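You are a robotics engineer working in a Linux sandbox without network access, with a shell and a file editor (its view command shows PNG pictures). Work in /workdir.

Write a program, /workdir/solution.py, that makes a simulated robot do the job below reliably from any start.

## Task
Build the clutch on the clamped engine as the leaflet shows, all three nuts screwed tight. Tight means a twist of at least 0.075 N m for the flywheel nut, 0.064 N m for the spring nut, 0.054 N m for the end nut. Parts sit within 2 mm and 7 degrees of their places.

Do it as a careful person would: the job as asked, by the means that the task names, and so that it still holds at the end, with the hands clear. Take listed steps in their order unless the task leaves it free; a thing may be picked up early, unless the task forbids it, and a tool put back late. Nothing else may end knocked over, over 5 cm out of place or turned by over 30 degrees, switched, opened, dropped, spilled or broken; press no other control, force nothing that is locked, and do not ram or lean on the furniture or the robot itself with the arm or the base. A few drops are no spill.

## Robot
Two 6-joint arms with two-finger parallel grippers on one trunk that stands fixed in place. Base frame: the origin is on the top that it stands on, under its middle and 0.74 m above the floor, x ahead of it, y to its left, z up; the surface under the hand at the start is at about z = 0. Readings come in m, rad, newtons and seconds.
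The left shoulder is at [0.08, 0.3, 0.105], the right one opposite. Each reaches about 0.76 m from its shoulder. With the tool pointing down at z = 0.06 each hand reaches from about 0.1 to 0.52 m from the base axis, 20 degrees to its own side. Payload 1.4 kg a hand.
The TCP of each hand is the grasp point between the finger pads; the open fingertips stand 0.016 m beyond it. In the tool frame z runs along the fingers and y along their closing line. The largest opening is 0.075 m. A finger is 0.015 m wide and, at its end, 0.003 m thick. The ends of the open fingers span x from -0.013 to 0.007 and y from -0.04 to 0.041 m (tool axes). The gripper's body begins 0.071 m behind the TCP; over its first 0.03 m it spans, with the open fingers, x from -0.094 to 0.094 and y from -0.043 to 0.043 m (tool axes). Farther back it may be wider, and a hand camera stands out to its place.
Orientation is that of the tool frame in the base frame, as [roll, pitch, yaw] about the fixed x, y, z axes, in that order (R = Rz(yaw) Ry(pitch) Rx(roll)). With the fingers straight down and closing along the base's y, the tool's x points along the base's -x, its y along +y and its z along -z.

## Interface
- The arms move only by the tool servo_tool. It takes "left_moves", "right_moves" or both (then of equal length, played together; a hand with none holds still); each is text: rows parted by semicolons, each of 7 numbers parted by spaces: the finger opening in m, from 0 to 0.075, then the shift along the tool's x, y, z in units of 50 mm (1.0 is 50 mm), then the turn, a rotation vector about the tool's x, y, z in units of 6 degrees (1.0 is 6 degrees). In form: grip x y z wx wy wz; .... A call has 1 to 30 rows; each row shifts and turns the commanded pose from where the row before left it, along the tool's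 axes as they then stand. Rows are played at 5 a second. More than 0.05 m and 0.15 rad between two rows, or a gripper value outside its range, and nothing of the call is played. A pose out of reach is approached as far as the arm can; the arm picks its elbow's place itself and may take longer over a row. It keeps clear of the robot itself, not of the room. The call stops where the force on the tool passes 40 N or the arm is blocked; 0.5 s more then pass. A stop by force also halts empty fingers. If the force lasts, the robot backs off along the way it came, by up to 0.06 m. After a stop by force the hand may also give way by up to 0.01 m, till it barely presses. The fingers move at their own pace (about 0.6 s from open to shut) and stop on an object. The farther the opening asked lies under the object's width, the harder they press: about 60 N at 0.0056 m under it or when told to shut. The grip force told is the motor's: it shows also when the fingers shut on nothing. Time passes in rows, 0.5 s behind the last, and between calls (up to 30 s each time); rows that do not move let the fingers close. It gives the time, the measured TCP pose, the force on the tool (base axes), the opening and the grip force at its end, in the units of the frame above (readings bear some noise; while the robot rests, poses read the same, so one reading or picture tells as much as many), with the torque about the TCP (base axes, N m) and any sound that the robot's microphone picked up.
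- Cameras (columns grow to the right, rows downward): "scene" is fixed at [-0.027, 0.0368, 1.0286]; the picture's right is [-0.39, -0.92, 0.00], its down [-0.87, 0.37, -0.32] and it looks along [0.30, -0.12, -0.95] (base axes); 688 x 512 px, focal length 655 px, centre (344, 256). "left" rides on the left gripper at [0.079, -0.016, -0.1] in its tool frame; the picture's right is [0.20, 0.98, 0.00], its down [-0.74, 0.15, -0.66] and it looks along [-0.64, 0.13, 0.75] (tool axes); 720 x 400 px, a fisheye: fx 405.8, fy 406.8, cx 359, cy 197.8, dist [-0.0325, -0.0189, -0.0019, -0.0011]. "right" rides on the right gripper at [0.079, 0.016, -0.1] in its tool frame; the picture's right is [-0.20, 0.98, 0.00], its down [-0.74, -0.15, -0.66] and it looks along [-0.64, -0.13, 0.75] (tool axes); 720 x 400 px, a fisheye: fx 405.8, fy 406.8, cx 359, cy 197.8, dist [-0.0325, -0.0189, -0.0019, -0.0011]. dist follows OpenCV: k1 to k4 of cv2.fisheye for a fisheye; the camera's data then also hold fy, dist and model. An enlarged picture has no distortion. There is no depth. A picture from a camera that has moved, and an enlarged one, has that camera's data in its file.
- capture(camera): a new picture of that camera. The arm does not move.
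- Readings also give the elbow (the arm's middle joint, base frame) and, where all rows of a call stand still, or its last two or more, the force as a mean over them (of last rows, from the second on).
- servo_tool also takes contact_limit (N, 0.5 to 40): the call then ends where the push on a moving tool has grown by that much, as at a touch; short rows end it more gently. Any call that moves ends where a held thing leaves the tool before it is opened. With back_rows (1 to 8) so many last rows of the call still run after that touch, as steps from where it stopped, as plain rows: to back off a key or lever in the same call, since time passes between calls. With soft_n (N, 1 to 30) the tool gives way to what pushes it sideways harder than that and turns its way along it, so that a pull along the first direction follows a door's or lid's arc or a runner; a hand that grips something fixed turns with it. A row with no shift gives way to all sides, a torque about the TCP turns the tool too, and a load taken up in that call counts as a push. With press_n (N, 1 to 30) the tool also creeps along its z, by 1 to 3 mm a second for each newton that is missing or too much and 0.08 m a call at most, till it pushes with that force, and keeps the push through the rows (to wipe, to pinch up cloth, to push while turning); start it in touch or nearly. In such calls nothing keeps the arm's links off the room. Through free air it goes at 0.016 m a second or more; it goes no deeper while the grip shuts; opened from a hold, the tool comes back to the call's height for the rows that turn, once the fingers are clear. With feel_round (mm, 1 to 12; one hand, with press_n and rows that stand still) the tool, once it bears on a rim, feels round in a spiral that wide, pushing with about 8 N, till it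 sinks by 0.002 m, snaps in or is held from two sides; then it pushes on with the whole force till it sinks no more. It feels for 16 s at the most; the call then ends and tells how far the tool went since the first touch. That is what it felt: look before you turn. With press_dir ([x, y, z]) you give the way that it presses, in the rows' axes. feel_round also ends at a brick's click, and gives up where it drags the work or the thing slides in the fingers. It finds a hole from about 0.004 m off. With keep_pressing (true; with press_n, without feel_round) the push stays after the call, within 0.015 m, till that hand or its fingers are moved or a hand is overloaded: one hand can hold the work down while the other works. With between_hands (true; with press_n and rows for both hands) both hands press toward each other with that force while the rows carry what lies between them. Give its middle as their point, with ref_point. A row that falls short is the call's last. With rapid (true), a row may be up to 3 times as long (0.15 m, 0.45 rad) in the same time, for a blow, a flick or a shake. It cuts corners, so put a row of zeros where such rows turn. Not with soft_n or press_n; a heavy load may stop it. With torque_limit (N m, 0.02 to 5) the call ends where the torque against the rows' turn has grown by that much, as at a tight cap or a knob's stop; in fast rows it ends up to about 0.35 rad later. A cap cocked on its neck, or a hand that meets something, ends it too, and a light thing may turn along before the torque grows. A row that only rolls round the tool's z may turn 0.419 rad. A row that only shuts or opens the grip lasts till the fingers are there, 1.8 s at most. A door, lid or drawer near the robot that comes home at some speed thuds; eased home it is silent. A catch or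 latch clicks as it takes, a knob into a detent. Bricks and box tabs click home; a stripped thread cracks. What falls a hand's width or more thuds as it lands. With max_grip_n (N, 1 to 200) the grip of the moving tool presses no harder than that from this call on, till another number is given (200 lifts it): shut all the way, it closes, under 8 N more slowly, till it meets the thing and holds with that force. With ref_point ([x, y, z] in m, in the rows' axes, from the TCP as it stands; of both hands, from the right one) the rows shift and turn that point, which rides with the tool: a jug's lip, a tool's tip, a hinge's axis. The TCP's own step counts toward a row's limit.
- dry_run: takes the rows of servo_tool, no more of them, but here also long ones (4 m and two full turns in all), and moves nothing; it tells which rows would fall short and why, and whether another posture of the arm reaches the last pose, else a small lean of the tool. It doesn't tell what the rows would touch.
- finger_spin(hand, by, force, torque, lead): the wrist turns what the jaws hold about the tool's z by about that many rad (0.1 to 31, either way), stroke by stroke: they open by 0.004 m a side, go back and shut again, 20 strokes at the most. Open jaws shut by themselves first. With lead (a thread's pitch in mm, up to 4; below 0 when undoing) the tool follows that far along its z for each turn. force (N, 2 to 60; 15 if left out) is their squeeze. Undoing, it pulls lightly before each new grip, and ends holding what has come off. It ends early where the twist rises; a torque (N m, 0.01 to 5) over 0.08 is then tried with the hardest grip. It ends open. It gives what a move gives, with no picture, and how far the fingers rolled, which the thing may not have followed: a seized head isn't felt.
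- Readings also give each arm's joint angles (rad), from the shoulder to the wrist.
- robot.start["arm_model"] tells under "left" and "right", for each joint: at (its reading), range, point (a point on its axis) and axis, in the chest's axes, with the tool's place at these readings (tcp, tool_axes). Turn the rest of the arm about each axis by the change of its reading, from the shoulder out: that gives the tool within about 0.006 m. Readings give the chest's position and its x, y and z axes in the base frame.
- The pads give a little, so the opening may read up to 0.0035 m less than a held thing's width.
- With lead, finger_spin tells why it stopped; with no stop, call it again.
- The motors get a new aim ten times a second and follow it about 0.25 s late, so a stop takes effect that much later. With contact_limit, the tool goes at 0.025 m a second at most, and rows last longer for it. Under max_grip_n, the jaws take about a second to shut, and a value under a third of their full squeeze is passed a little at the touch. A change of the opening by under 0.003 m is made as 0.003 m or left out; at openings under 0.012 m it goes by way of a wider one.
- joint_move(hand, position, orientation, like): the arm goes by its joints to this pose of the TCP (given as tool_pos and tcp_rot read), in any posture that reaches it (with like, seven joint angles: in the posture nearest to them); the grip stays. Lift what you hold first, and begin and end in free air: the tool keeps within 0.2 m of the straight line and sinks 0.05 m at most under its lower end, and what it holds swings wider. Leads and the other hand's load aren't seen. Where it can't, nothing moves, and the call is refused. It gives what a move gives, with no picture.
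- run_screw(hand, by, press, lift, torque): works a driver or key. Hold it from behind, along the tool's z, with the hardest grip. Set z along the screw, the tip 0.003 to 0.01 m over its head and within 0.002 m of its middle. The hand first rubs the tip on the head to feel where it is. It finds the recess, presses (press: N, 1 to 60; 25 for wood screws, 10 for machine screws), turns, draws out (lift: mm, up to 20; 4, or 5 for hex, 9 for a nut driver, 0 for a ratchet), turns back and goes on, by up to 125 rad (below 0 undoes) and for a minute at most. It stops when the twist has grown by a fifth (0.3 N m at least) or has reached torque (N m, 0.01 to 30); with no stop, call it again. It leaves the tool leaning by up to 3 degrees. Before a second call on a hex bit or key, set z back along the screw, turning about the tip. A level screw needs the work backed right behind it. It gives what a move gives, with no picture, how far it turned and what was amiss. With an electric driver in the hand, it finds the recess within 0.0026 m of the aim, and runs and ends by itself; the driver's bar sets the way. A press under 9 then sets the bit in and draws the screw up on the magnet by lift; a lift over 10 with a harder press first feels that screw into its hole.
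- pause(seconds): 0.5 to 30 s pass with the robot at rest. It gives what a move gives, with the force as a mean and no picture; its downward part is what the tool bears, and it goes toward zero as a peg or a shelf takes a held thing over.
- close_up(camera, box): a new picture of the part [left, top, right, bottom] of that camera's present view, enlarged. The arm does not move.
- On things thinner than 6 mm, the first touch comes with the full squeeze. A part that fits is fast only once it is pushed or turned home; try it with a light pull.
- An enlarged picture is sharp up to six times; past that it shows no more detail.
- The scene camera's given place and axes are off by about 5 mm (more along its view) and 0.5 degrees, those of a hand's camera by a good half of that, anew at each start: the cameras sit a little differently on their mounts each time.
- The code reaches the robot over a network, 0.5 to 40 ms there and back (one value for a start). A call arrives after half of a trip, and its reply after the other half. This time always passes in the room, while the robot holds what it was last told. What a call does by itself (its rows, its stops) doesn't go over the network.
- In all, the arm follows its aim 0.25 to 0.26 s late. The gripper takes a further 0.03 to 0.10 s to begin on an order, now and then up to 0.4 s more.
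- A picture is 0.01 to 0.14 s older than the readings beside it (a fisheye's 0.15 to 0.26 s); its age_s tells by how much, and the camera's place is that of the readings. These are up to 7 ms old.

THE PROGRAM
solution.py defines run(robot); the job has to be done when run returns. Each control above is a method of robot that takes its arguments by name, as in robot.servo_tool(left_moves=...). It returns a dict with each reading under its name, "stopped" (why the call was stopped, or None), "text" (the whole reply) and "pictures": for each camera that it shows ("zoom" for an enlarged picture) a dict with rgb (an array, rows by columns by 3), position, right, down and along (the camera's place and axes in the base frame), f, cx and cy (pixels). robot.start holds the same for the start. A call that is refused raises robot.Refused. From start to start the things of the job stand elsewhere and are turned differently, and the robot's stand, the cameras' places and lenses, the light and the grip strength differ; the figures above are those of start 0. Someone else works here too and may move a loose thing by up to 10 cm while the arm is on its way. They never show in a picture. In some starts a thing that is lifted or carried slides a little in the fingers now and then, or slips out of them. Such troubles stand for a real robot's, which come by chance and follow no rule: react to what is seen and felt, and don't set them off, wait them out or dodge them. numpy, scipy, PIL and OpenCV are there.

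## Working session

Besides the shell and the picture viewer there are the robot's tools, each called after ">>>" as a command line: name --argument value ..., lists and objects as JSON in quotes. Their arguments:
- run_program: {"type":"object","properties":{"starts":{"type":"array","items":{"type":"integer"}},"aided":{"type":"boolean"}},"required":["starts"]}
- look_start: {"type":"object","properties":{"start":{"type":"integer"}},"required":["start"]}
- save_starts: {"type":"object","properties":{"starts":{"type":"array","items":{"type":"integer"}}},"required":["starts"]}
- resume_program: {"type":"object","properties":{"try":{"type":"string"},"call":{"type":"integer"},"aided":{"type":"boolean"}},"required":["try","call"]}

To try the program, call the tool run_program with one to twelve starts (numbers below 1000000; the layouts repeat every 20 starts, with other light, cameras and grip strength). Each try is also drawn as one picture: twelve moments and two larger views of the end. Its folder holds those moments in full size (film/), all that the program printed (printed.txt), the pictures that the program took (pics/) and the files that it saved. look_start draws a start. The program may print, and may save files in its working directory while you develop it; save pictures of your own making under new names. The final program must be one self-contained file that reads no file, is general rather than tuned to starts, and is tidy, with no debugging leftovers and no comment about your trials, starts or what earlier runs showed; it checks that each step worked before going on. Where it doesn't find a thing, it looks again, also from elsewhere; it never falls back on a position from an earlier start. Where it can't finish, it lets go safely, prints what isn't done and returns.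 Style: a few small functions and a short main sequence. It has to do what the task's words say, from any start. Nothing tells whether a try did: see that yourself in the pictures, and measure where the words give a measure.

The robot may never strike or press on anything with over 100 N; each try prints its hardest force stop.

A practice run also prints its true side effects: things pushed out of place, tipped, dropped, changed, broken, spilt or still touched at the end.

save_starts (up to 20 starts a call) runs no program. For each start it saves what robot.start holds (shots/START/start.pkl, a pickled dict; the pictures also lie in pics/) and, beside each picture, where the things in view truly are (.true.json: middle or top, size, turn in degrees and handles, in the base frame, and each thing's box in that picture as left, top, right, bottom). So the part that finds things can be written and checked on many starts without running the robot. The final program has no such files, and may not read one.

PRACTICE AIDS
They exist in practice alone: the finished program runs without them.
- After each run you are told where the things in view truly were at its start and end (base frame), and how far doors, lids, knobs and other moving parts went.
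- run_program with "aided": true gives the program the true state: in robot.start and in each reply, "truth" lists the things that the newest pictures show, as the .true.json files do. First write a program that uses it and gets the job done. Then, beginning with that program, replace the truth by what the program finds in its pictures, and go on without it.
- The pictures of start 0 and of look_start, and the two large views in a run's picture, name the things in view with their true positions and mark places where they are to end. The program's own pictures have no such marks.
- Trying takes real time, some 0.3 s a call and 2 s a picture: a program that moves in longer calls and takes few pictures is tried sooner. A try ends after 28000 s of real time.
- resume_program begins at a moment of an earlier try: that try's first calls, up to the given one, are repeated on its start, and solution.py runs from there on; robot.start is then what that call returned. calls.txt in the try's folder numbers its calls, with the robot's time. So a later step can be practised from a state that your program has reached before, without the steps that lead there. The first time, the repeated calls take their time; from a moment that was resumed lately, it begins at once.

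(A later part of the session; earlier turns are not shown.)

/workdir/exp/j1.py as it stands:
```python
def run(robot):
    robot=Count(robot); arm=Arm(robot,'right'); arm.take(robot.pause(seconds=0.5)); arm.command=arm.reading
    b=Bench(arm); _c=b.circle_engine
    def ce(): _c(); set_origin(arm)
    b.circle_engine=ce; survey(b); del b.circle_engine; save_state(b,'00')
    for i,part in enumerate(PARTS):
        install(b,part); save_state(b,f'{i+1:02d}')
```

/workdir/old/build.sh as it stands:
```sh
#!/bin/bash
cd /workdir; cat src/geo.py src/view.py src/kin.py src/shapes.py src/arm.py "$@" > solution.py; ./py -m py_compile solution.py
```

```bash
cd /workdir; ls; wc -l src/*.py exp/dbg.py exp/j1.py; cat build.sh; cat py
```

```text
__pycache__
arm0.py
build.sh
cam.py
dev.py
exp
kin.py
mont.py
old
pics
py
runs
shots
solution.py
src
start0
v
  235 src/arm.py
  231 src/bench.py
  142 src/find.py
   85 src/geo.py
  383 src/job.py
  124 src/kin.py
  199 src/shapes.py
  266 src/view.py
   44 exp/dbg.py
    7 exp/j1.py
 1716 total
#!/bin/bash
cd /workdir; cat src/geo.py src/view.py src/kin.py src/shapes.py src/arm.py src/bench.py src/find.py $(ls src/job.py 2>/dev/null) exp/dbg.py "$@" > solution.py; ./py -m py_compile solution.py
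#!/bin/bash
cd /workdir; ulimit -v 3000000; OMP_NUM_THREADS=1 OPENBLAS_NUM_THREADS=1 PYTHONPATH=$PYTHONPATH:/workdir:/workdir/exp exec timeout ${TMO:-500} python3 "$@"
```

```bash
cd /workdir; cat src/geo.py src/view.py
```

```text
from collections import namedtuple
from functools import cached_property, lru_cache

import cv2
import numpy as np
from scipy.spatial.transform import Rotation

MM = 1e-3
DEG = np.pi / 180
EX, EY, EZ = np.eye(3)


# ---------------------------------------------------------------- rigid motions

def turn(vector):
    return cv2.Rodrigues(np.asarray(vector, float))[0]


def turn_vector(R):
    return Rotation.from_matrix(R).as_rotvec()


def pose(position=(0, 0, 0), R=None):
    T = np.eye(4)
    T[:3, 3] = position
    if R is not None:
        T[:3, :3] = R
    return T


def inverse(T):
    return pose(-T[:3, :3].T @ T[:3, 3], T[:3, :3].T)


def apply(T, points):
    return np.asarray(points, float) @ T[:3, :3].T + T[:3, 3]


def twist(v):
    """The small motion with shift v[:3] and rotation vector v[3:]."""
    return pose(v[:3], turn(v[3:]))


def untwist(T):
    return np.r_[T[:3, 3], turn_vector(T[:3, :3])]


def unit(v):
    v = np.asarray(v, float)
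    return v / np.maximum(np.linalg.norm(v, axis=-1, keepdims=True), 1e-12)


def orthonormal(M):
    U, _, V = np.linalg.svd(np.asarray(M, float))
    return U @ V


def turn_onto(a, b):
    """The shortest rotation that takes direction a to direction b."""
    axis = np.cross(a, b)
    return turn(unit(axis) * np.arctan2(np.linalg.norm(axis), np.dot(a, b)))


def wrap(angle, period=2 * np.pi):
    return (angle + period / 2) % period - period / 2


def heading(T):
    return np.arctan2(T[1, 0], T[0, 0])


def angle_between(a, b):
    return np.arctan2(np.linalg.norm(np.cross(a, b)), np.dot(a, b))


def upright(position, yaw=0.0):
    return pose(position, turn(EZ * yaw))


def turn_level(T, point):
    """The motion about an upright axis that moves the point sideways as T does."""
    R = turn(EZ * heading(T))
    return pose((apply(T, point) - R @ point) * [1, 1, 0], R)


# ---------------------------------------------------------------- pictures and edge fitting

class View:
    """A picture with its lens; `pose` places the camera in the room."""

    def __init__(self, picture):
        self.rgb = picture['rgb']
        axes = np.array([picture['right'], picture['down'], picture['along']], float)
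        self.pose = pose(picture['position'], orthonormal(axes.T))
        self.focal = np.array([picture['f'], picture.get('fy', picture['f'])])
        self.centre = np.array([picture['cx'], picture['cy']])
        self.dist = picture['dist'] if picture.get('model') == 'fisheye' else None
        self.size = np.array(self.rgb.shape[1::-1])
        self.covers, self.ground = [], None

    def _bend(self, angle):
        return 1 + np.polyval(np.r_[self.dist[::-1], 0], angle ** 2)

    def pixels(self, X):
        """Pixels of points given in the camera's frame."""
        if self.dist is None:
            return X[..., :2] / np.maximum(X[..., 2:], 1e-3) * self.focal + self.centre
        angle = np.minimum(np.arctan2(np.linalg.norm(X[..., :2], axis=-1, keepdims=True), X[..., 2:]), 1.4)
        return unit(X[..., :2]) * angle * self._bend(angle) * self.focal + self.centre

    def project(self, points):
        return self.pixels(apply(inverse(self.pose), points))

    def rays(self, pixels):
        m = (np.asarray(pixels, float) - self.centre) / self.focal
        if self.dist is None:
            local = unit(np.concatenate([m, np.ones_like(m[..., :1])], -1))
        else:
            bent = angle = np.linalg.norm(m, axis=-1, keepdims=True)
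            for _ in range(6):
                angle = bent / self._bend(angle)
            local = np.concatenate([unit(m) * np.sin(angle), np.cos(angle)], -1)
        return local @ self.pose[:3, :3].T

    def at_height(self, pixels, z):
        rays = self.rays(pixels)
        return self.pose[:3, 3] + rays * (z - self.pose[2, 3]) / np.minimum(rays[..., 2:], -1e-3)

    def shows(self, pixels, margin=2):
        return np.all((pixels >= margin) & (pixels < self.size - 1 - margin), -1)

    def sees(self, points, covers=()):
        """Which points are in the picture and not behind a cover; covers are (shape, pose) pairs."""
        seen = self.shows(self.project(points))
        for cover, T in [*self.covers, *covers]:
            seen[seen] = ~cover.hides(apply(inverse(T), points[seen]), apply(inverse(T), self.pose[:3, 3]))
        return seen

    def scale(self, point):
        """Pixels to the metre at a point."""
        return self.focal[0] / np.linalg.norm(point - self.pose[:3, 3])

    @lru_cache(maxsize=6)
    def tones(self):
        """Log colours, in which an edge is as strong in shadow as in light."""
        return np.log(cv2.GaussianBlur(self.rgb.astype(np.float32), (0, 0), 0.8) + 25)

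    @cached_property
    def colours(self):
        """At a quarter of the size: the log ratios of red and of blue to green, and the lightness against the median."""
        small = cv2.resize(self.rgb, None, fx=0.25, fy=0.25, interpolation=cv2.INTER_AREA)
        red, green, blue = np.moveaxis(np.log(small.astype(np.float32) + 25), -1, 0)
        light = (red + green + blue) / 3
        return np.dstack([red - green, blue - green, light - np.median(light)])

    def read(self, small, points):
        """The values of a quarter-size picture where the points are seen."""
        return sample(small, (self.project(points) - 1.5) / 4)

    def directions(self, corner, size, stride, tint):
        """For each of twelve directions, how clearly a shrunk piece of the picture shows an edge that faces that way."""
        move = np.float32(np.c_[np.eye(2), -corner])
        piece = cv2.warpAffine(self.tones(), move, tuple(size * stride), flags=cv2.INTER_NEAREST, borderValue=[np.nan] * 3)
        small = cv2.transform(cv2.GaussianBlur(cv2.resize(piece, tuple(size), interpolation=cv2.INTER_AREA), (5, 5), 0.7), tint.T)
        gx, gy = (np.nan_to_num(cv2.Sobel(small, cv2.CV_32F, *d) / 4) for d in ((1, 0), (0, 1)))
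        xx, xy, yy = (gx * gx).sum(2), (gx * gy).sum(2), (gy * gy).sum(2)
        a = (np.arange(12, dtype=np.float32) * np.pi / 12)[:, None, None]
        across = xx * np.cos(a) ** 2 + xy * np.sin(2 * a) + yy * np.sin(a) ** 2
        return np.maximum(across - 3 * (xx + yy - across), 0) / (xx + yy + 0.012)


def sample(image, pixels):
    flat = np.asarray(pixels, np.float32).reshape(-1, 2)
    grid = np.resize(flat, (len(flat) // 256 + 1, 256, 2))
    values = cv2.remap(image, grid, None, cv2.INTER_LINEAR, borderMode=cv2.BORDER_REPLICATE)
    return values.reshape((-1,) + image.shape[2:])[:len(flat)].reshape(np.shape(pixels)[:-1] + image.shape[2:])


class Shape:
    """The edges and the solid body of a rigid thing, built from sizes in millimetres."""

    def __init__(self, spacing=1.0):
        self.spacing = spacing
        self.lines, self.walls, self.wires, self.solids = [], [], [], []
        self.tint, self.roughness = np.eye(3), 0.04

    def _count(self, length):
        return max(3, int(length / self.spacing))

    def line(self, a, b, frame=np.eye(4)):
        a, b = np.array(a, float), np.array(b, float)
        n = self._count(np.linalg.norm(b - a))
        points = a + (np.arange(n)[:, None] + 0.5) / n * (b - a)
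        self.lines.append((apply(frame, points * MM), np.tile(frame[:3, :3] @ unit(b - a), (n, 1))))

    def rim(self, radius, z, frame=np.eye(4)):
        n = max(12, self._count(2 * np.pi * radius))
        a = (np.arange(n) + 0.5) * 2 * np.pi / n
        points = np.c_[radius * np.cos(a), radius * np.sin(a), np.full(n, z)]
        tangents = np.c_[-np.sin(a), np.cos(a), np.zeros(n)]
        self.lines.append((apply(frame, points * MM), tangents @ frame[:3, :3].T))

    def polygon(self, corners, z, frame=np.eye(4), trim=0.0):
        for a, b in zip(corners, np.roll(corners, -1, 0)):
            cut = unit(np.subtract(b, a)) * trim
            self.line([*(a + cut), z], [*(b - cut), z], frame)

    def wall(self, r0, z0, r1, z1, frame=np.eye(4)):
        """The outline of a cylinder or cone, which depends on the eye."""
        n = self._count(abs(z1 - z0))
        s = (np.arange(n) + 0.5) / n
        self.walls.append((frame, (r0 + s * (r1 - r0)) * MM, (z0 + s * (z1 - z0)) * MM, (r1 - r0) / (z1 - z0)))

    def hoop(self, radius, z, wire):
        """A ring of round wire; of a shape with hoops, only the outline against the background counts."""
        self.rim(radius, z)
        self.wires.append((*self.lines.pop(), wire * MM))

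    def round_solid(self, r0, z0, r1, z1, bore=0.0, frame=np.eye(4)):
        def inside(points):
            x, y, z = np.moveaxis(apply(inverse(frame), points), -1, 0) / MM
            r = np.hypot(x, y)
            return (z > z0 + 0.1) & (z < z1 - 0.1) & (r < r0 + (r1 - r0) * (z - z0) / (z1 - z0) - 0.1) & (r >= bore)
        self.solids.append(inside)

    def box_solid(self, low, high):
        low, high = (np.array(low) + 0.1) * MM, (np.array(high) - 0.1) * MM
        self.solids.append(lambda points: np.all((points > low) & (points < high), -1))

    def drum(self, r0, z0, r1, z1, bore=0.0, frame=np.eye(4), rims=(True, True)):
        for shown, radius, z in zip(rims, (r0, r1), (z0, z1)):
            if shown:
                self.rim(radius, z, frame)
        self.wall(r0, z0, r1, z1, frame)
        self.round_solid(r0, z0, r1, z1, bore, frame)

    def middle(self):
        return self.edges(EX)[0].mean(0)

    def edges(self, eye):
        """Edge points and their directions for an eye, all in the thing's own frame."""
        found = list(self.lines)
        for frame, r, z, slope in self.walls:
            e = apply(inverse(frame), eye)
            spread = np.arccos(np.clip((r[0] + slope * (e[2] - z[0])) / max(np.hypot(*e[:2]), 1e-6), -1, 1))
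            for a in np.arctan2(e[1], e[0]) + np.array([-spread, spread]):
                along = frame[:3, :3] @ unit([slope * np.cos(a), slope * np.sin(a), 1])
                found.append((apply(frame, np.c_[r * np.cos(a), r * np.sin(a), z]), np.tile(along, (len(r), 1))))
        for points, tangents, wire in self.wires:
            found += [(points + side * wire * unit(np.cross(tangents, eye - points)), tangents) for side in (-1, 1)]
        return np.concatenate([f[0] for f in found]), np.concatenate([f[1] for f in found])

    def hides(self, points, eye):
        steps = np.r_[0.4, 0.8, np.arange(1.5, 20, 1.2), np.arange(20, 110, 3.0)] * MM
        steps = np.r_[steps, -steps] if self.wires else steps
        along = points[:, None] + unit(eye - points)[:, None] * steps[:, None]
        hidden = np.zeros(len(points), bool)
        for inside in self.solids:
            hidden |= inside(along).any(1)
        return hidden


def visible_edges(view, shape, T, covers=(), most=1000):
    """The edges of a shape at pose T that the view shows, and their share of those that face it."""
    eye = apply(inverse(T), view.pose[:3, 3])
    points, tangents = shape.edges(eye)
    keep = np.linspace(0, len(points) - 1, min(most, len(points))).astype(int)
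    facing = keep[~shape.hides(points[keep], eye)]
    keep = facing[view.sees(apply(T, points[facing]), covers)]
    return points[keep], tangents[keep], len(keep) / max(len(facing), 1)


def edge_normals(view, T, points, tangents):
    pixels = view.project(apply(T, points))
    along = unit(view.project(apply(T, points + tangents * 1e-5)) - pixels)
    return pixels, along[:, ::-1] * [1, -1]


def edge_peaks(view, pixels, normals, reach, tint=np.eye(3), most=3):
    """Offsets along the normals, and strengths, of the strongest colour steps within reach."""
    offsets = np.arange(-reach - 2, reach + 3)
    line = pixels[:, None] + normals[:, None] * offsets[:, None]
    aside = (normals[:, ::-1] * [-1, 1])[:, None]
    profile = sum(sample(view.tones(), line + aside * s) for s in (-2, -1, 0, 1, 2)) @ tint / 5
    step = np.linalg.norm(profile[:, 2:] - profile[:, :-2], axis=-1)
    before, here, after = step[:, :-2], step[:, 1:-1], step[:, 2:]
    peak = np.where((here > before) & (here >= after), here, 0)
    exact = offsets[2:-2] + (before - after) / np.minimum(2 * (before - 2 * here + after), -1e-6)
    best = np.argsort(-peak, 1)[:, :most]
    strength = np.take_along_axis(peak, best, 1)
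    return np.where(strength > 0, np.take_along_axis(exact, best, 1), 0), np.clip((strength - 0.04) / 0.25, 0, 1)


def best_shifts(view, shape, guesses, reach, covers=(), grain=None):
    """For each guess: a score, and the picture shift up to `reach` metres that lays its edges best on the picture's."""
    scale = view.scale(guesses[0][:3, 3])
    stride = max(1, round((grain or max(reach / 14, 0.2 * MM)) * scale))
    edges = [visible_edges(view, shape, T, covers, most=130) for T in guesses]
    seen = np.concatenate([view.project(apply(T, points)) for T, (points, _, _) in zip(guesses, edges)])
    r, found = min(int(reach * scale / stride) + 1, 40), [(0.0, np.zeros(2))] * len(guesses)
    if len(seen):
        corner = seen.min(0).astype(int) - (r + 4) * stride
        maps = view.directions(corner, (seen.max(0) - corner).astype(int) // stride + r + 6, stride, shape.tint)
    for i, (T, (points, tangents, share)) in enumerate(zip(guesses, edges)):
        if len(points) >= 12:
            pixels, normals = edge_normals(view, T, points, tangents)
            kinds = np.round(np.arctan2(normals[:, 1], normals[:, 0]) / np.pi * len(maps)).astype(int) % len(maps)
            cells = np.round((pixels - corner + 0.5) / stride - 0.5).astype(int) - r
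            score = sum(maps[k, y:y + 2 * r + 1, x:x + 2 * r + 1] for k, (x, y) in zip(kinds, cells)) / len(points)
            shift = np.array(np.unravel_index(score.argmax(), score.shape))[::-1] - r
            found[i] = score.max() * min(1, share / 0.7), shift * stride
    return found


def fit_pose(view, shape, guess, doubt, search=0.0, covers=(), pivot=np.eye(4)):
    """Refine the pose of a shape on its edges in a picture, after a search as far as `search` round the guess.

    `doubt` holds the standard errors of the guess, as shifts and turns of the pivot frame.
    Returns the pose and the share of the visible edges that the picture confirms.
    """
    def placed(s):
        return guess @ pivot @ twist(s * doubt) @ inverse(pivot)

    def slopes(points):
        pixels = view.project(apply(placed(state), points))
        return np.stack([(view.project(apply(placed(state + 1e-3 * d), points)) - pixels) / 1e-3 for d in np.eye(6)], -1)

    state = np.zeros(6)
    if search:
        J = slopes(shape.middle()[None])[0]
        state = J.T @ np.linalg.solve(J @ J.T + np.eye(2), best_shifts(view, shape, [guess], search, covers)[0][1])
    scale = view.scale(guess[:3, 3])
    fine = max(0.7, shape.roughness * MM * scale)
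    first = min(max(0.7 * MM, search / 8) * scale + 3, 14)
    for width in (max(int(w), round(4 * fine)) for w in (first, first / 1.5, first / 2.5, 0)):
        points, tangents, share = visible_edges(view, shape, placed(state), covers, most=600)
        if len(points) < 12:
            return guess, 0.0
        pixels, normals = edge_normals(view, placed(state), points, tangents)
        offsets, strength = edge_peaks(view, pixels, normals, width, shape.tint)
        J = np.einsum('ni,nij->nj', normals, slopes(points))
        change = np.zeros(6)
        for sigma in np.geomspace(width / 1.7, max(fine, width / 5), 8):
            weight = strength * np.exp(-0.5 * ((offsets - (J @ change)[:, None]) / sigma) ** 2)
            weight /= (weight.sum(1, keepdims=True) + 0.15) * (2 * sigma) ** 2
            change = np.linalg.solve((J.T * weight.sum(1)) @ J + np.eye(6), J.T @ (weight * offsets).sum(1) - state)
        state = state + change
    close = np.abs(offsets - (J @ change)[:, None]) < 1.85 * fine
    return placed(state), np.minimum((strength * close).max(1) * 3, 1).mean() * min(1, share / 0.3)
```

```bash
cd /workdir; cat src/kin.py src/shapes.py
```

```text
# ---------------------------------------------------------------- the arm's geometry

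JOINTS = [0, 1, 3, 4, 5, 6]
DOWN = np.diag([-1.0, 1.0, -1.0])
FINGERTIP = 16 * MM
FINGER_BACK = ([-70, -46, -40, -34, 9, 16], [-94, -94, -65, -55, -13, -6])
FINGER_THICKNESS = ([-70, -55, -13, 16], [23, 23, 7, 3])


class Chain:
    """The six joints of one arm."""

    def __init__(self, model, chest):
        self.rest = np.array(model['at'])[JOINTS]
        self.limits = np.array(model['range'])[JOINTS]
        self.points = np.array(model['point'])[JOINTS] + chest
        self.axes = unit(np.array(model['axis'])[JOINTS])
        self.tool = pose(np.add(model['tcp'], chest), orthonormal(np.array(model['tool_axes']).T))
        self.cross = np.array([np.cross(np.eye(3), axis) for axis in self.axes])

    def links(self, q):
        """How each link has moved from the rest posture."""
        angle = (np.asarray(q) - self.rest)[..., None, None]
        R = np.eye(3) + np.sin(angle) * self.cross + (1 - np.cos(angle)) * (self.cross @ self.cross)
        T = np.zeros(R.shape[:-2] + (4, 4))
        T[..., :3, :3] = R
        T[..., :3, 3] = self.points - (R @ self.points[..., None])[..., 0]
        T[..., 3, 3] = 1
        for i in range(1, 6):
            T[..., i, :, :] = T[..., i - 1, :, :] @ T[..., i, :, :]
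        return T

    def forward(self, q):
        return self.links(q)[..., 5, :, :] @ self.tool

    def joints(self, q):
        """Places and directions of the joint axes, and the tool's pose."""
        L = self.links(q)
        places = (L[..., :3, :3] @ self.points[..., None])[..., 0] + L[..., :3, 3]
        return places, (L[..., :3, :3] @ self.axes[..., None])[..., 0], L[..., 5, :, :] @ self.tool

    def solve(self, T, seed=None):
        """Joint angles for a tool pose, which may lie outside the limits; None if out of reach."""
        if seed is None:
            out = T[:3, 3] - 0.15 * T[:3, 2] - self.points[0]
            base, side = np.arctan2(out[1], out[0]), self.axes[0, 2]
            roll = side * wrap(base - np.arctan2(-T[1, 0] + T[0, 1] * -1, T[1, 1] - T[0, 0]))
            seed = np.r_[side * base, self.rest[1:5], np.clip(roll, -2.5, 2.5)]
        q = np.array(seed, float)
        for _ in range(30):
            places, axes, at = self.joints(q)
            error = np.r_[T[:3, 3] - at[:3, 3], 0.2 * cv2.Rodrigues(T[:3, :3] @ at[:3, :3].T)[0][:, 0]]
            if np.linalg.norm(error) < 1e-5:
                return q
            J = np.r_[np.cross(axes, at[:3, 3] - places).T, 0.2 * axes.T]
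            step = np.linalg.solve(J.T @ J + 1e-5 * np.eye(6), J.T @ error)
            q += step * min(1, 0.5 / np.abs(step).max())
        return None

    def slack(self, q):
        """How far a posture is from the nearest joint limit or from a stretched elbow."""
        if q is None:
            return -1.0
        return min((q - self.limits[:, 0]).min(), (self.limits[:, 1] - q).min(), q[2] - 0.35)

    def loads(self, q):
        """Gravity's torque on each joint, from rough link masses."""
        places, axes, T = self.joints(q)
        centres = [(places[1] + places[2]) / 2, (places[2] + places[3]) / 2, places[4], apply(T, [-0.044, 0, -0.1])]
        torque = np.zeros(6)
        for centre, mass, link in zip(centres, (1.5, 1.0, 0.7, 1.0), (1, 2, 3, 5)):
            torque[:link + 1] += (np.cross(centre - places, -9.81 * mass * EZ) * axes).sum(1)[:link + 1]
        return torque

    def balls(self, q, hand):
        """Centres and radii of balls that cover the arm and the given balls of its hand."""
        places, axes, T = self.joints(np.atleast_2d(q))
        elbow, wrist = places[:, 2], places[:, 3]
        arm = [elbow, elbow + 0.035 * unit(elbow - wrist), (elbow + wrist) / 2, wrist, places[:, 4] - 0.025 * axes[:, 4] * self.axes[0, 2]]
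        centres = np.einsum('nij,kj->nki', T[:, :3, :3], hand[:, :3]) + T[:, None, :3, 3]
        return np.concatenate([np.stack(arm, 1), centres], 1), np.r_[0.06, 0.055, 0.04, 0.04, 0.045, hand[:, 3]]


@lru_cache(maxsize=32)
def hand_balls(opening):
    """Rows of x, y, z and radius, in the tool's frame, that cover the fingers, gripper and camera."""
    balls = [(86, 17, -109, 19), (50, 10, -114, 10), (15, 5, -119, 10), (-44, 0, -105, 32), (-44, 0, -140, 32),
             (-44, 0, -175, 32), (-83, 0, -100, 18)]
    balls += [(x, y, -74, 14) for x in (-82, -56, -30, -4) for y in (-32, -11, 11, 32)]
    for z in (14.5, 11, 7, 2, -4, -11, -19, -28, -38, -50, -62):
        back, radius = np.interp(z, *FINGER_BACK), np.interp(z, *FINGER_THICKNESS) / 2
        for x in np.linspace(back + radius, 7 - radius, int((7 - back) / (2 * radius + 1.5)) + 1):
            balls += [(x, side * (opening / MM / 2 + radius), z, radius) for side in (-1, 1)]
    return np.array(balls) * MM


def block(T, low, high):
    """An obstacle: the box from low to high, in millimetres, in frame T."""
    low, high = np.array(low) * MM, np.array(high) * MM
    return 'block', inverse(T @ pose((low + high) / 2)), (high - low) / 2


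def column(T, radius, z0, z1):
    """An obstacle: a cylinder about the z axis of frame T, in millimetres."""
    return 'column', inverse(T @ pose(EZ * (z0 + z1) / 2 * MM)), np.array([radius, (z1 - z0) / 2]) * MM


def clearance(obstacles, centres, radii):
    """The smallest gap between the balls (last axis but one of centres) and the obstacles."""
    gap = np.full(centres.shape[:-1], np.inf)
    for kind, into, half in obstacles:
        local = np.abs(apply(into, centres))
        if kind == 'column':
            local = np.stack([np.hypot(local[..., 0], local[..., 1]), local[..., 2]], -1)
        beyond = local - half
        gap = np.minimum(gap, np.linalg.norm(np.maximum(beyond, 0), axis=-1) + np.minimum(beyond.max(-1), 0))
    return (gap - radii).min(-1)


def leaning_hand(position, yaw, lean=0.0):
    """A hand pose with the camera looking along yaw and the fingers leaning that way from straight down."""
    return pose(position, turn(EZ * yaw) @ turn(-EY * lean) @ DOWN)


# ---------------------------------------------------------------- the things of the job (sizes in millimetres)

NOSE, TIP, PIN_CIRCLE = 83.3, 144.9, 10.45


def rectangle(x0, x1, y0, y1):
    return np.array([[x0, y0], [x1, y0], [x1, y1], [x0, y1]], float)


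@lru_cache
def engine_shape(covered=NOSE):
    """The engine about its shaft, with the cylinder toward x; parts hide the shaft up to `covered`."""
    s = Shape(2.0)
    s.polygon(rectangle(-39.6, 61.5, -57.6, 57.6), 8, trim=6)
    s.box_solid([-40, -58, 0], [62, 58, 8])
    for side in (-1, 1):
        for x in (-29.5, 52.5):
            s.rim(3.56, 8, pose([x * MM, side * 48 * MM, 0]))
        post = rectangle(-15.8, -2.2, side * 15.1, side * 29.5)
        s.polygon(post, 58, trim=1)
        for x, y in post:
            s.line([x, y, 11], [x, y, 57])
        s.box_solid([*post.min(0), 8], [*post.max(0), 58])
    cylinder = pose(EZ * 37.3 * MM, turn(EY * np.pi / 2))
    s.drum(14.5, 19, 14.5, 55.8, rims=(False, True))
    s.round_solid(14, 0, 17, 41, frame=cylinder)
    s.round_solid(23.8, 40.8, 23.8, 72, frame=cylinder)
    s.rim(23.8, 72, cylinder)
    s.rim(23.8, 40.8, cylinder)
    s.box_solid([8, -16, 59], [28, 16, 74])
    s.spacing = 1.0
    s.drum(12, 55.8, 10.4, NOSE, rims=(False, True))
    s.rim(8.35, NOSE)
    if covered < TIP - 4:
        s.drum(2.5, max(covered + 1, 94), 2.5, TIP - 1.5, rims=(False, False))
    s.rim(1.66, TIP)
    return s


def finger_shape(opening):
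    """The outlines of the wide open fingers, as their camera sees them."""
    s = Shape()
    outlines = [(0.6, (6.5, 2.7, 13), (6.6, 6.92, -11)), (1.2, (6.6, 8.18, -15), (6.9, 20.4, -45)),
                (0.6, (3, 0.28, 16), (-5, 0.47, 16)), (1.2, (-9.6, -0.15, 10), (-32.9, 1.0, -16)),
                (0.15, (5.15, 1.0, 16.15), (5.15, 2.4, 16.15))]
    for s.spacing, *ends in outlines:
        for side in (-1, 1):
            s.line(*[(x, side * (y + opening / MM / 2), z) for x, y, z in ends])
    return s


class Fingers:
    """The body of the gripper at some opening, as a cover that hides edges."""

    def __init__(self, opening):
        self.half = opening / MM / 2 + 0.4

    def hides(self, points, eye):
        along = (points[:, None] + (eye - points)[:, None] * np.linspace(0.003, 0.9, 110)[:, None] ** 1.5) / MM
        x, y, z = along[..., 0], np.abs(along[..., 1]) - self.half, along[..., 2]
        finger = (z < 17) & (y > -0.4) & (y < np.interp(z, *FINGER_THICKNESS) + 1) & (x > np.interp(z, *FINGER_BACK) - 1)
        return ((x < 8.5) & (finger | (z < -56) & (y < 25))).any(1)


def hexagon(radius):
    return radius * np.c_[np.cos(np.arange(6) * np.pi / 3), np.sin(np.arange(6) * np.pi / 3)]


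def add_hex(s, radius, z0, z1):
    corners = hexagon(radius)
    for z in (z0, z1):
        s.polygon(corners, z, trim=0.4)
    for x, y in corners:
        s.line([x, y, z0 + 0.3], [x, y, z1 - 0.3])
    s.round_solid(0.87 * radius, z0, 0.87 * radius, z1)


def ring_shape(radius, height, bore, foot_radius=None, hole=None):
    s = Shape(0.5)
    s.drum(foot_radius or radius, 0, radius, height, bore)
    s.rim(bore, height)
    for side in (-1, 1) if hole else ():
        s.rim(hole, height, pose(EX * side * PIN_CIRCLE * MM))
    return s


def collet_shape():
    s = Shape(0.4)
    s.drum(7, 0, 7, 2)
    s.drum(5.5, 2, 4.9, 8.2, 3.65, rims=(False, True))
    s.rim(3.65, 8.2)
    return s


def flywheel_shape():
    s = ring_shape(17.4, 8, 3.8)
    s.spacing = 0.2
    for side in (-1, 1):
        s.drum(1.1, 8.5, 1.1, 15.5, frame=pose(EX * side * PIN_CIRCLE * MM), rims=(False, False))
    return s


def flywheel_nut_shape():
    s = Shape(0.5)
    add_hex(s, 6.93, 0, 6.5)
    s.drum(5.97, 6.5, 5.97, 17.2, rims=(False, True))
    s.rim(2.8, 17.4)
    s.rim(2.8, 0)
    return s


def spring_shape():
    s = Shape(0.5)
    s.hoop(7.8, 1.1, 1.15)
    s.hoop(7.8, 9.45, 1.15)
    s.wall(8.9, 2, 8.9, 8.6)
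    s.round_solid(8.7, 1, 8.7, 9.6, 7.1)
    s.tint, s.roughness = np.array([[0.4, 0.4], [-0.4, 0], [0, -0.4]]), 0.16
    return s


def bell_shape():
    s = Shape(0.8)
    s.drum(16, 0, 16, 8.95)
    s.round_solid(16, 8.95, 12.57, 12.05)
    s.drum(12.57, 12.05, 12.57, 26.55)
    s.drum(12.57, 26.55, 11.2, 28.05, rims=(False, True))
    s.spacing = 0.4
    add_hex(s, 6.8, 28.05, 42)
    s.rim(2.72, 42)
    return s


def pinion_shape(teeth, radius, root, flank):
    s = Shape(0.3)
    s.polygon(hexagon(7.18), 7.1, trim=0.4)
    s.round_solid(root, 0, root, 7.1, 6.2)
    s.spacing = 0.7
    for tooth in np.arange(teeth) + 1 / 3:
        for side in (-1, 1):
            a, b = (tooth + side * np.array([flank, 0.13])) * 2 * np.pi / teeth
            s.line([root * np.cos(a), root * np.sin(a), 7.1], [radius * np.cos(b), radius * np.sin(b), 7.1])
    return s


def tray_shape():
    s = Shape(3.0)
    for z in (0, 9):
        s.polygon(rectangle(-78, 78, -55, 55), z, trim=6)
    s.box_solid([-78, -55, 0], [78, 55, 9])
    return s


class Part:
    """A clutch part. Its frame lies in the middle of its foot, with x through a pin, a hole or a hex corner.

    `body` lists the radii and tops of drums that hold it; `colour` is as View.colours gives it. It is gripped
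    on the diameter `girth`, with the fingertips `tips` over its foot. On the shaft its foot meets another
    part's edge at the height `meets` and ends up at `seat`. It looks the same after a turn by `period`.
    """

    def __init__(self, name, shape, body, colour, girth, tips, seat, meets=0, period=0, outline=None):
        self.name, self.shape, self.outline, self.body = name, shape, outline or shape, body
        self.colour, self.period = np.array(colour), period * DEG
        self.radius, self.height = body[0][0] * MM, body[-1][1] * MM
        self.girth, self.tips, self.seat, self.meets = np.array([girth, tips, seat, meets]) * MM

    def middle(self, T):
        return apply(T, EZ * self.height / 2)

    def obstacles(self, T):
        return [column(T, radius, 0, top) for radius, top in self.body]

    def balls(self, T):
        """Rows of x, y, z and radius that cover the part's rims."""
        rims = [(self.body[0][0], 1.5), *((radius, top - 1.5) for radius, top in self.body)]
        points = [[(radius - 1.5) * np.cos(a), (radius - 1.5) * np.sin(a), z] for radius, z in rims for a in np.arange(12) * np.pi / 6]
        return np.c_[apply(T, np.array(points) * MM), np.full(len(points), 1.5 * MM)]


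COLLET = Part('brass collet', collet_shape(), [(7, 2), (5.5, 8.2)], (0.1, -0.4, 0), 14, -1, 83.8)
FLYWHEEL = Part('blue flywheel', flywheel_shape(), [(17.5, 8), (11.6, 16)], (-0.82, 0.33, 0.1), 35, 2, 85.9, period=180)
FLYWHEEL_NUT = Part('flywheel nut', flywheel_nut_shape(), [(7, 6.5), (6, 17.5)], (0.01, -0.02, -0.25), 12, 10, 94, period=60)
PLATE = Part('pressure plate', ring_shape(13.6, 2.6, 7.3, hole=1.84), [(13.6, 2.8)], (0, 0, 0.5), 27, -1, 94, 102, 180)
SHOE = Part('yellow clutch shoe', ring_shape(13.65, 4.6, 7.3, hole=1.77), [(13.7, 4.8)], (0.14, -1.05, 0.3), 27, 0, 97, 102, 180)
SPRING = Part('clutch spring', spring_shape(), [(9, 11)], (0.7, -0.08, -0.2), 18, 2, 102, 112)
SPRING_NUT = Part('spring nut', ring_shape(9.56, 7.85, 3.35, 9.72), [(9.8, 8)], (0.23, -0.93, 0), 19.5, 1, 113)
BELL = Part('two-speed clutch bell', bell_shape(), [(16, 12), (12.6, 28), (6.8, 42)], (-0.04, -0.04, -0.45), 32, 2, 95.6, period=60)
LARGE_PINION = Part('large pinion', pinion_shape(24, 12.67, 10.6, 0.44), [(12.7, 7)], (0, 0, -0.45), 25, 0.5, 123.6, 138, 60,
                    ring_shape(12.3, 7.1, 6.6))
SMALL_PINION = Part('small pinion', pinion_shape(18, 10.38, 8.46, 0.38), [(10.4, 7)], (0, 0, 0.45), 21, 0.5, 130.6, 138, 60,
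                    ring_shape(10, 7.1, 6.6))
END_NUT = Part('end nut', ring_shape(7.04, 9.8, 3.3, 7.28), [(7.4, 10)], (-1, 0.06, 0.1), 14.5, 2, 138.8)
PARTS = [COLLET, FLYWHEEL, FLYWHEEL_NUT, PLATE, SHOE, SPRING, SPRING_NUT, BELL, LARGE_PINION, SMALL_PINION, END_NUT]
KEYS = {PLATE: FLYWHEEL, SHOE: FLYWHEEL, LARGE_PINION: BELL, SMALL_PINION: BELL}
TIGHT = {FLYWHEEL_NUT: 0.075, SPRING_NUT: 0.064, END_NUT: 0.054}
PITCH, THREAD = 0.8 * MM, 4.8 * MM
```

```bash
cd /workdir; cat src/arm.py
```

```text
# ---------------------------------------------------------------- moving and looking

class Trouble(Exception):
    """A step did not work."""


class Arm:
    """An arm whose poses are given in the room: it learns how its readings differ from the truth."""

    # joint offsets, joint give per N m, shift and turn of the foot, shift and turn of the tool
    USUAL = np.r_[np.zeros(6), 7e-4, 5e-4, 8e-3, 8e-3, 0, 0, 2 * MM, -0.35 * DEG, -0.6 * DEG, np.zeros(7)]
    SPREAD = np.r_[np.array([0.7, 0.7, 1, 3, 1.5, 2.5]) * DEG, 7e-4, 1e-3, 3e-3, 6e-3, 30 * MM, 30 * MM, 4 * MM,
                   0.35 * DEG, 0.35 * DEG, 4 * DEG, [1.5 * MM] * 3, [0.3 * DEG] * 3]

    def __init__(self, robot, side):
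        self.robot, self.side = robot, side
        self.chain = Chain(robot.start['arm_model'][side], np.array(robot.start['chest position']))
        self.errors, self.covariance = self.USUAL.copy(), np.diag(self.SPREAD ** 2)
        self.stand, self.correction = np.eye(4), np.eye(4)
        self.take(robot.start)
        self.mount = inverse(self.reading) @ View(robot.start['pictures'][side]).pose
        self.lens = View(robot.start['pictures'][side])
        self.command, self.opening = self.reading, 0.075
        self.part, self.held = None, np.eye(4)

    def take(self, reply):
        angles = Rotation.from_euler('xyz', reply[self.side + '_tcp_rot'])
        self.reading = pose(reply[self.side + '_tool_pos'], angles.as_matrix())
        joints = np.array(reply[self.side + '_joint angles'])[JOINTS]
        solved = self.chain.solve(self.reading, joints)
        self.q = joints if solved is None else solved
        self.width = reply[self.side + '_grip_width']
        self.force = np.array(reply.get(self.side + '_mean force', reply[self.side + '_wrist_force']))
        self.reply = reply
        return reply

    def _parts(self, q, errors):
        give = np.r_[0, errors[6:10], 0] * self.chain.loads(q)
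        return self.stand @ twist(errors[10:16]), errors[:6] + give, twist(errors[16:])

    def modelled(self, q, errors=None):
        foot, bend, tool = self._parts(q, self.errors if errors is None else errors)
        return foot @ self.chain.forward(q + bend) @ tool

    @property
    def base(self):
        """The robot's base frame in the room."""
        foot = self._parts(self.q, self.errors)[0]
        return pose(self.modelled(self.chain.rest)[:3, 3] - apply(foot, self.chain.tool[:3, 3])) @ foot

    @property
    def pose(self):
        return self.correction @ self.modelled(self.q)

    def posture(self, T, seed=None):
        """The joint readings at which the hand truly has pose T, or None."""
        foot, _, tool = self._parts(self.q, self.errors)
        q = self.chain.solve(inverse(self.correction @ foot) @ T @ inverse(tool), seed)
        return None if q is None else q - self._parts(q, self.errors)[1]

    def _slopes(self):
        back = inverse(self.modelled(self.q))
        return np.array([untwist(back @ self.modelled(self.q, self.errors + s)) / s.sum() for s in np.diag(self.SPREAD * 1e-3)]).T

    def learn(self, seen):
        """Update the error model with a hand pose that was measured against the engine."""
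        J, noise = self._slopes(), np.diag(np.r_[[0.8 * MM] * 3, [0.25 * DEG] * 3] ** 2)
        gain = self.covariance @ J.T @ np.linalg.inv(J @ self.covariance @ J.T + noise)
        self.errors = self.errors + gain @ untwist(inverse(self.modelled(self.q)) @ seen)
        self.covariance = self.covariance - gain @ J @ self.covariance

    def doubt(self):
        """Standard errors of the hand's pose, in its own axes."""
        J = self._slopes()
        return np.sqrt(np.diag(J @ self.covariance @ J.T) + np.r_[[1.2 * MM] * 3, [0.35 * DEG] * 3] ** 2)

    def play(self, commands, **options):
        """Send commanded poses as rows; returns why the arm stopped, or None."""
        for first in range(0, len(commands), 30):
            rows = []
            for T in commands[first:first + 30]:
                step = untwist(inverse(self.command) @ T) / np.r_[[0.05] * 3, [6 * DEG] * 3]
                rows.append(f'{self.opening:.4f} ' + ' '.join(f'{x:.6f}' for x in step))
                self.command = T
            reply = self.take(self.robot.servo_tool(**{self.side + '_moves': '; '.join(rows)}, **options))
            if self.part and self.width < 3 * MM:
                self.command = self.reading
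                raise Trouble(f'the {self.part.name} has slipped out of the fingers')
            if reply['stopped'] or 'out of reach' in reply['text']:
                note('  STOP', reply['stopped'], reply['text'][:200].replace('\n', ' | '))  #dbg
                self.command = self.reading
                return reply['stopped'] or ('out of reach' if 'out of reach' in reply['text'] else None)
        return None

    def nudge(self, T):
        """Move the hand a little, to pose T, with a fading wiggle that frees the joints of their friction."""
        goal = self.posture(T, self.q)
        if self.chain.slack(goal) < -0.02:
            raise Trouble('a pose is out of reach')
        wiggle = np.array([1, 1, -1, 1.5, 1.5, 1.5]) * 0.005
        self.play([self.chain.forward(goal + wiggle * (-0.7) ** k) for k in range(4)] + [self.chain.forward(goal)])
        self.command = self.reading

    def shift(self, command, step=15 * MM, swing=0.1, rest=0, **options):
        """Move the commanded pose along a straight line."""
        change = untwist(inverse(self.command) @ command)
        n = int(max(np.linalg.norm(change[:3]) / step, np.linalg.norm(change[3:]) / swing)) + 1
        return self.play([self.command @ twist(change * (i + 1) / n) for i in range(n)] + [command] * rest, **options)

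    def glide(self, T, **options):
        """Move the hand along a straight line to pose T in the room."""
        q = self.posture(T, self.q)
        if self.chain.slack(q) < -0.02:
            raise Trouble('a pose is out of reach')
        return self.shift(self.chain.forward(q), **options)

    def settle(self, T, tolerance=0.6 * MM, tries=4):
        """Nudge the hand until it rests at pose T."""
        for _ in range(tries):
            self.nudge(T)
            error = self.pose[:3, 3] - T[:3, 3]
            if np.linalg.norm(error * [1, 1, 0.6]) < tolerance:
                break

    def grip(self, opening, **options):
        self.opening = float(np.clip(opening, 0, 0.075))
        self.play([self.command] * 3, **options)

    def gaps(self, postures, obstacles, opening=None):
        """The arm's clearance from the obstacles and from itself in each posture; as it is, or empty at an opening."""
        postures = np.atleast_2d(postures)
        foot, bend, _ = self._parts(postures[len(postures) // 2], self.errors)
        hand = hand_balls(max(self.opening, self.width) if opening is None else opening)
        if self.part and opening is None:
            hand = np.r_[hand, self.part.balls(self.held)]
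        centres, radii = self.chain.balls(postures + bend, hand)
        places = self.chain.joints(postures + bend)[0]
        own = places[:, 1, None] + (places[:, 2] - places[:, 1])[:, None] * np.linspace(0, 0.8, 8)[:, None]
        own = np.concatenate([own, places[:, :1], places[:, :1] - 0.03 * EZ], 1)
        apart = np.linalg.norm(centres[:, 5:, None] - own[:, None], axis=-1).min(2) - radii[5:] - 0.042
        return np.minimum(clearance(obstacles, apply(self.correction @ foot, centres), radii), apart.min(1))

    def route(self, goal, obstacles, margin):
        """Postures that lead clear of everything from here to the goal, or None."""
        start = self.q
        low, high = self.chain.limits.T + [[0.04, 0.04, 0.35, 0.04, 0.04, 0.04], [-0.04] * 6]
        ends = self.chain.forward(np.array([start, goal]))[:, :3, 3]
        end_gaps = self.gaps([start, goal], obstacles) - 1 * MM

        def clear(*stops):
            path = np.concatenate([np.linspace(a, b, int(np.abs(b - a).sum() / 0.04) + 2) for a, b in zip(stops, stops[1:])])
            away = np.linalg.norm(self.chain.forward(path)[:, None, :3, 3] - ends, axis=-1)
            need = np.minimum(margin, (end_gaps + 0.15 * np.maximum(away - 0.03, 0)).min(1))
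            return all(np.all(self.gaps(path[k::4], obstacles) >= need[k::4]) for k in (0, 2, 1, 3) if k < len(path))

        def raised(q, height):
            top = self.chain.solve(pose(EZ * min(height, 0.03)) @ self.chain.forward(q), q)
            top = q if self.chain.slack(top) < 0.02 else top
            return [top, np.clip(top + np.array([0, -1, -3, 1.5, 0, 0]) * max(height - 0.03, 0), low, high)]

        def shortened(stops):
            for i in range(len(stops)):
                for j in range(len(stops) - 1, i + 1, -1):
                    if clear(stops[i], stops[j]):
                        del stops[i + 1:j]
                        break
            return stops

        if clear(start, goal):
            return [start, goal]
        trees = [[[q]] for q in (start, goal)]
        chance = np.random.default_rng(0)
        for trial in range(600):
            mine, other = trees[trial % 2], trees[1 - trial % 2]
            if trial < 8:
                branch = mine[0] + raised(mine[0][0], (0.03, 0.07, 0.12, 0.17)[trial // 2])
            else:
                aim = np.clip(chance.normal(start + chance.random() * (goal - start) + [0, -0.2, -0.4, 0, 0, 0], 0.5), low, high)
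                near = min(mine, key=lambda way: np.abs(way[-1] - aim).sum())
                branch = near + [near[-1] + (aim - near[-1]) * chance.choice([0.15, 0.4, 1])]
            if not clear(*branch[0 if trial < 8 else -2:]):
                continue
            mine.append(branch)
            for way in sorted(other, key=lambda way: np.abs(way[-1] - branch[-1]).sum())[:3]:
                if clear(branch[-1], way[-1]):
                    return shortened((branch + way[::-1])[::-1 if trial % 2 else 1])
        return None

    def travel(self, T, obstacles, margin=15 * MM):
        """Take the hand to pose T round the obstacles."""
        for _ in range(3):
            goal = self.posture(T)
            stops = self.route(goal, obstacles, margin) if self.chain.slack(goal) >= 0 else None
            if stops is None:
                raise Trouble('there is no free way to a pose')
            stops[0] = self.chain.solve(self.command, self.q)
            path = [q for a, b in zip(stops, stops[1:]) if np.abs(b - a).max() > 1e-4
                    for q in np.linspace(a, b, int(np.abs(b - a) @ [1.5, 1.3, 1.3, 1, 1, 0.9] / 0.125) + 2)[1:]]
            if self.play(list(self.chain.forward(np.array(path + [goal])))) is None:
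                self.command = self.command @ twist(0.3 * untwist(inverse(self.command) @ self.reading))
                return
        raise Trouble('the arm was stopped on its way')

    def picture(self, box=None):
        """A picture by the hand's camera, or an enlarged part of it."""
        if box is None:
            view = View(self.robot.capture(camera=self.side)['pictures'][self.side])
        else:
            view = View(self.robot.close_up(camera=self.side, box=[int(x) for x in box])['pictures']['zoom'])
        view.pose = self.pose @ self.mount
        view.covers = [(Fingers(self.width), self.pose)]
        return view

    def look(self, points, margin):
        """An enlarged picture of the points and a margin round them."""
        self.lens.pose = self.pose @ self.mount
        points = np.atleast_2d(points)
        pixels = self.lens.project(points)
        half = np.clip(np.ptp(pixels, axis=0).max() / 2 + margin * self.lens.scale(points.mean(0)), 60, self.lens.size[1] / 2)
        middle = np.clip((pixels.min(0) + pixels.max(0)) / 2, half, self.lens.size - half)
        return self.picture(np.r_[middle - half, middle + half])

    def find_mount(self):
        """Measure where the camera sits on the hand by the outlines of the open fingers."""
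        view = self.look(apply(self.pose, [[0, 0.045, 0.02], [0, -0.045, 0.02], [0, 0.05, -0.04], [0, -0.05, -0.04]]), 0.01)
        view.pose, view.covers = self.mount, []
        doubt = np.r_[2.5 * MM, 2.5 * MM, 4 * MM, [0.25 * DEG] * 3]
        U, _ = fit_pose(view, finger_shape(self.width), np.eye(4), doubt, 7 * MM, pivot=self.mount)
        U, quality = fit_pose(view, finger_shape(self.width), U, doubt, pivot=inverse(U) @ self.mount)
        note('mount', quality, untwist(inverse(self.mount) @ U @ self.mount) / U6)  #dbg
        if quality > 0.7:
            self.mount = inverse(U) @ self.mount
        return quality > 0.7
```

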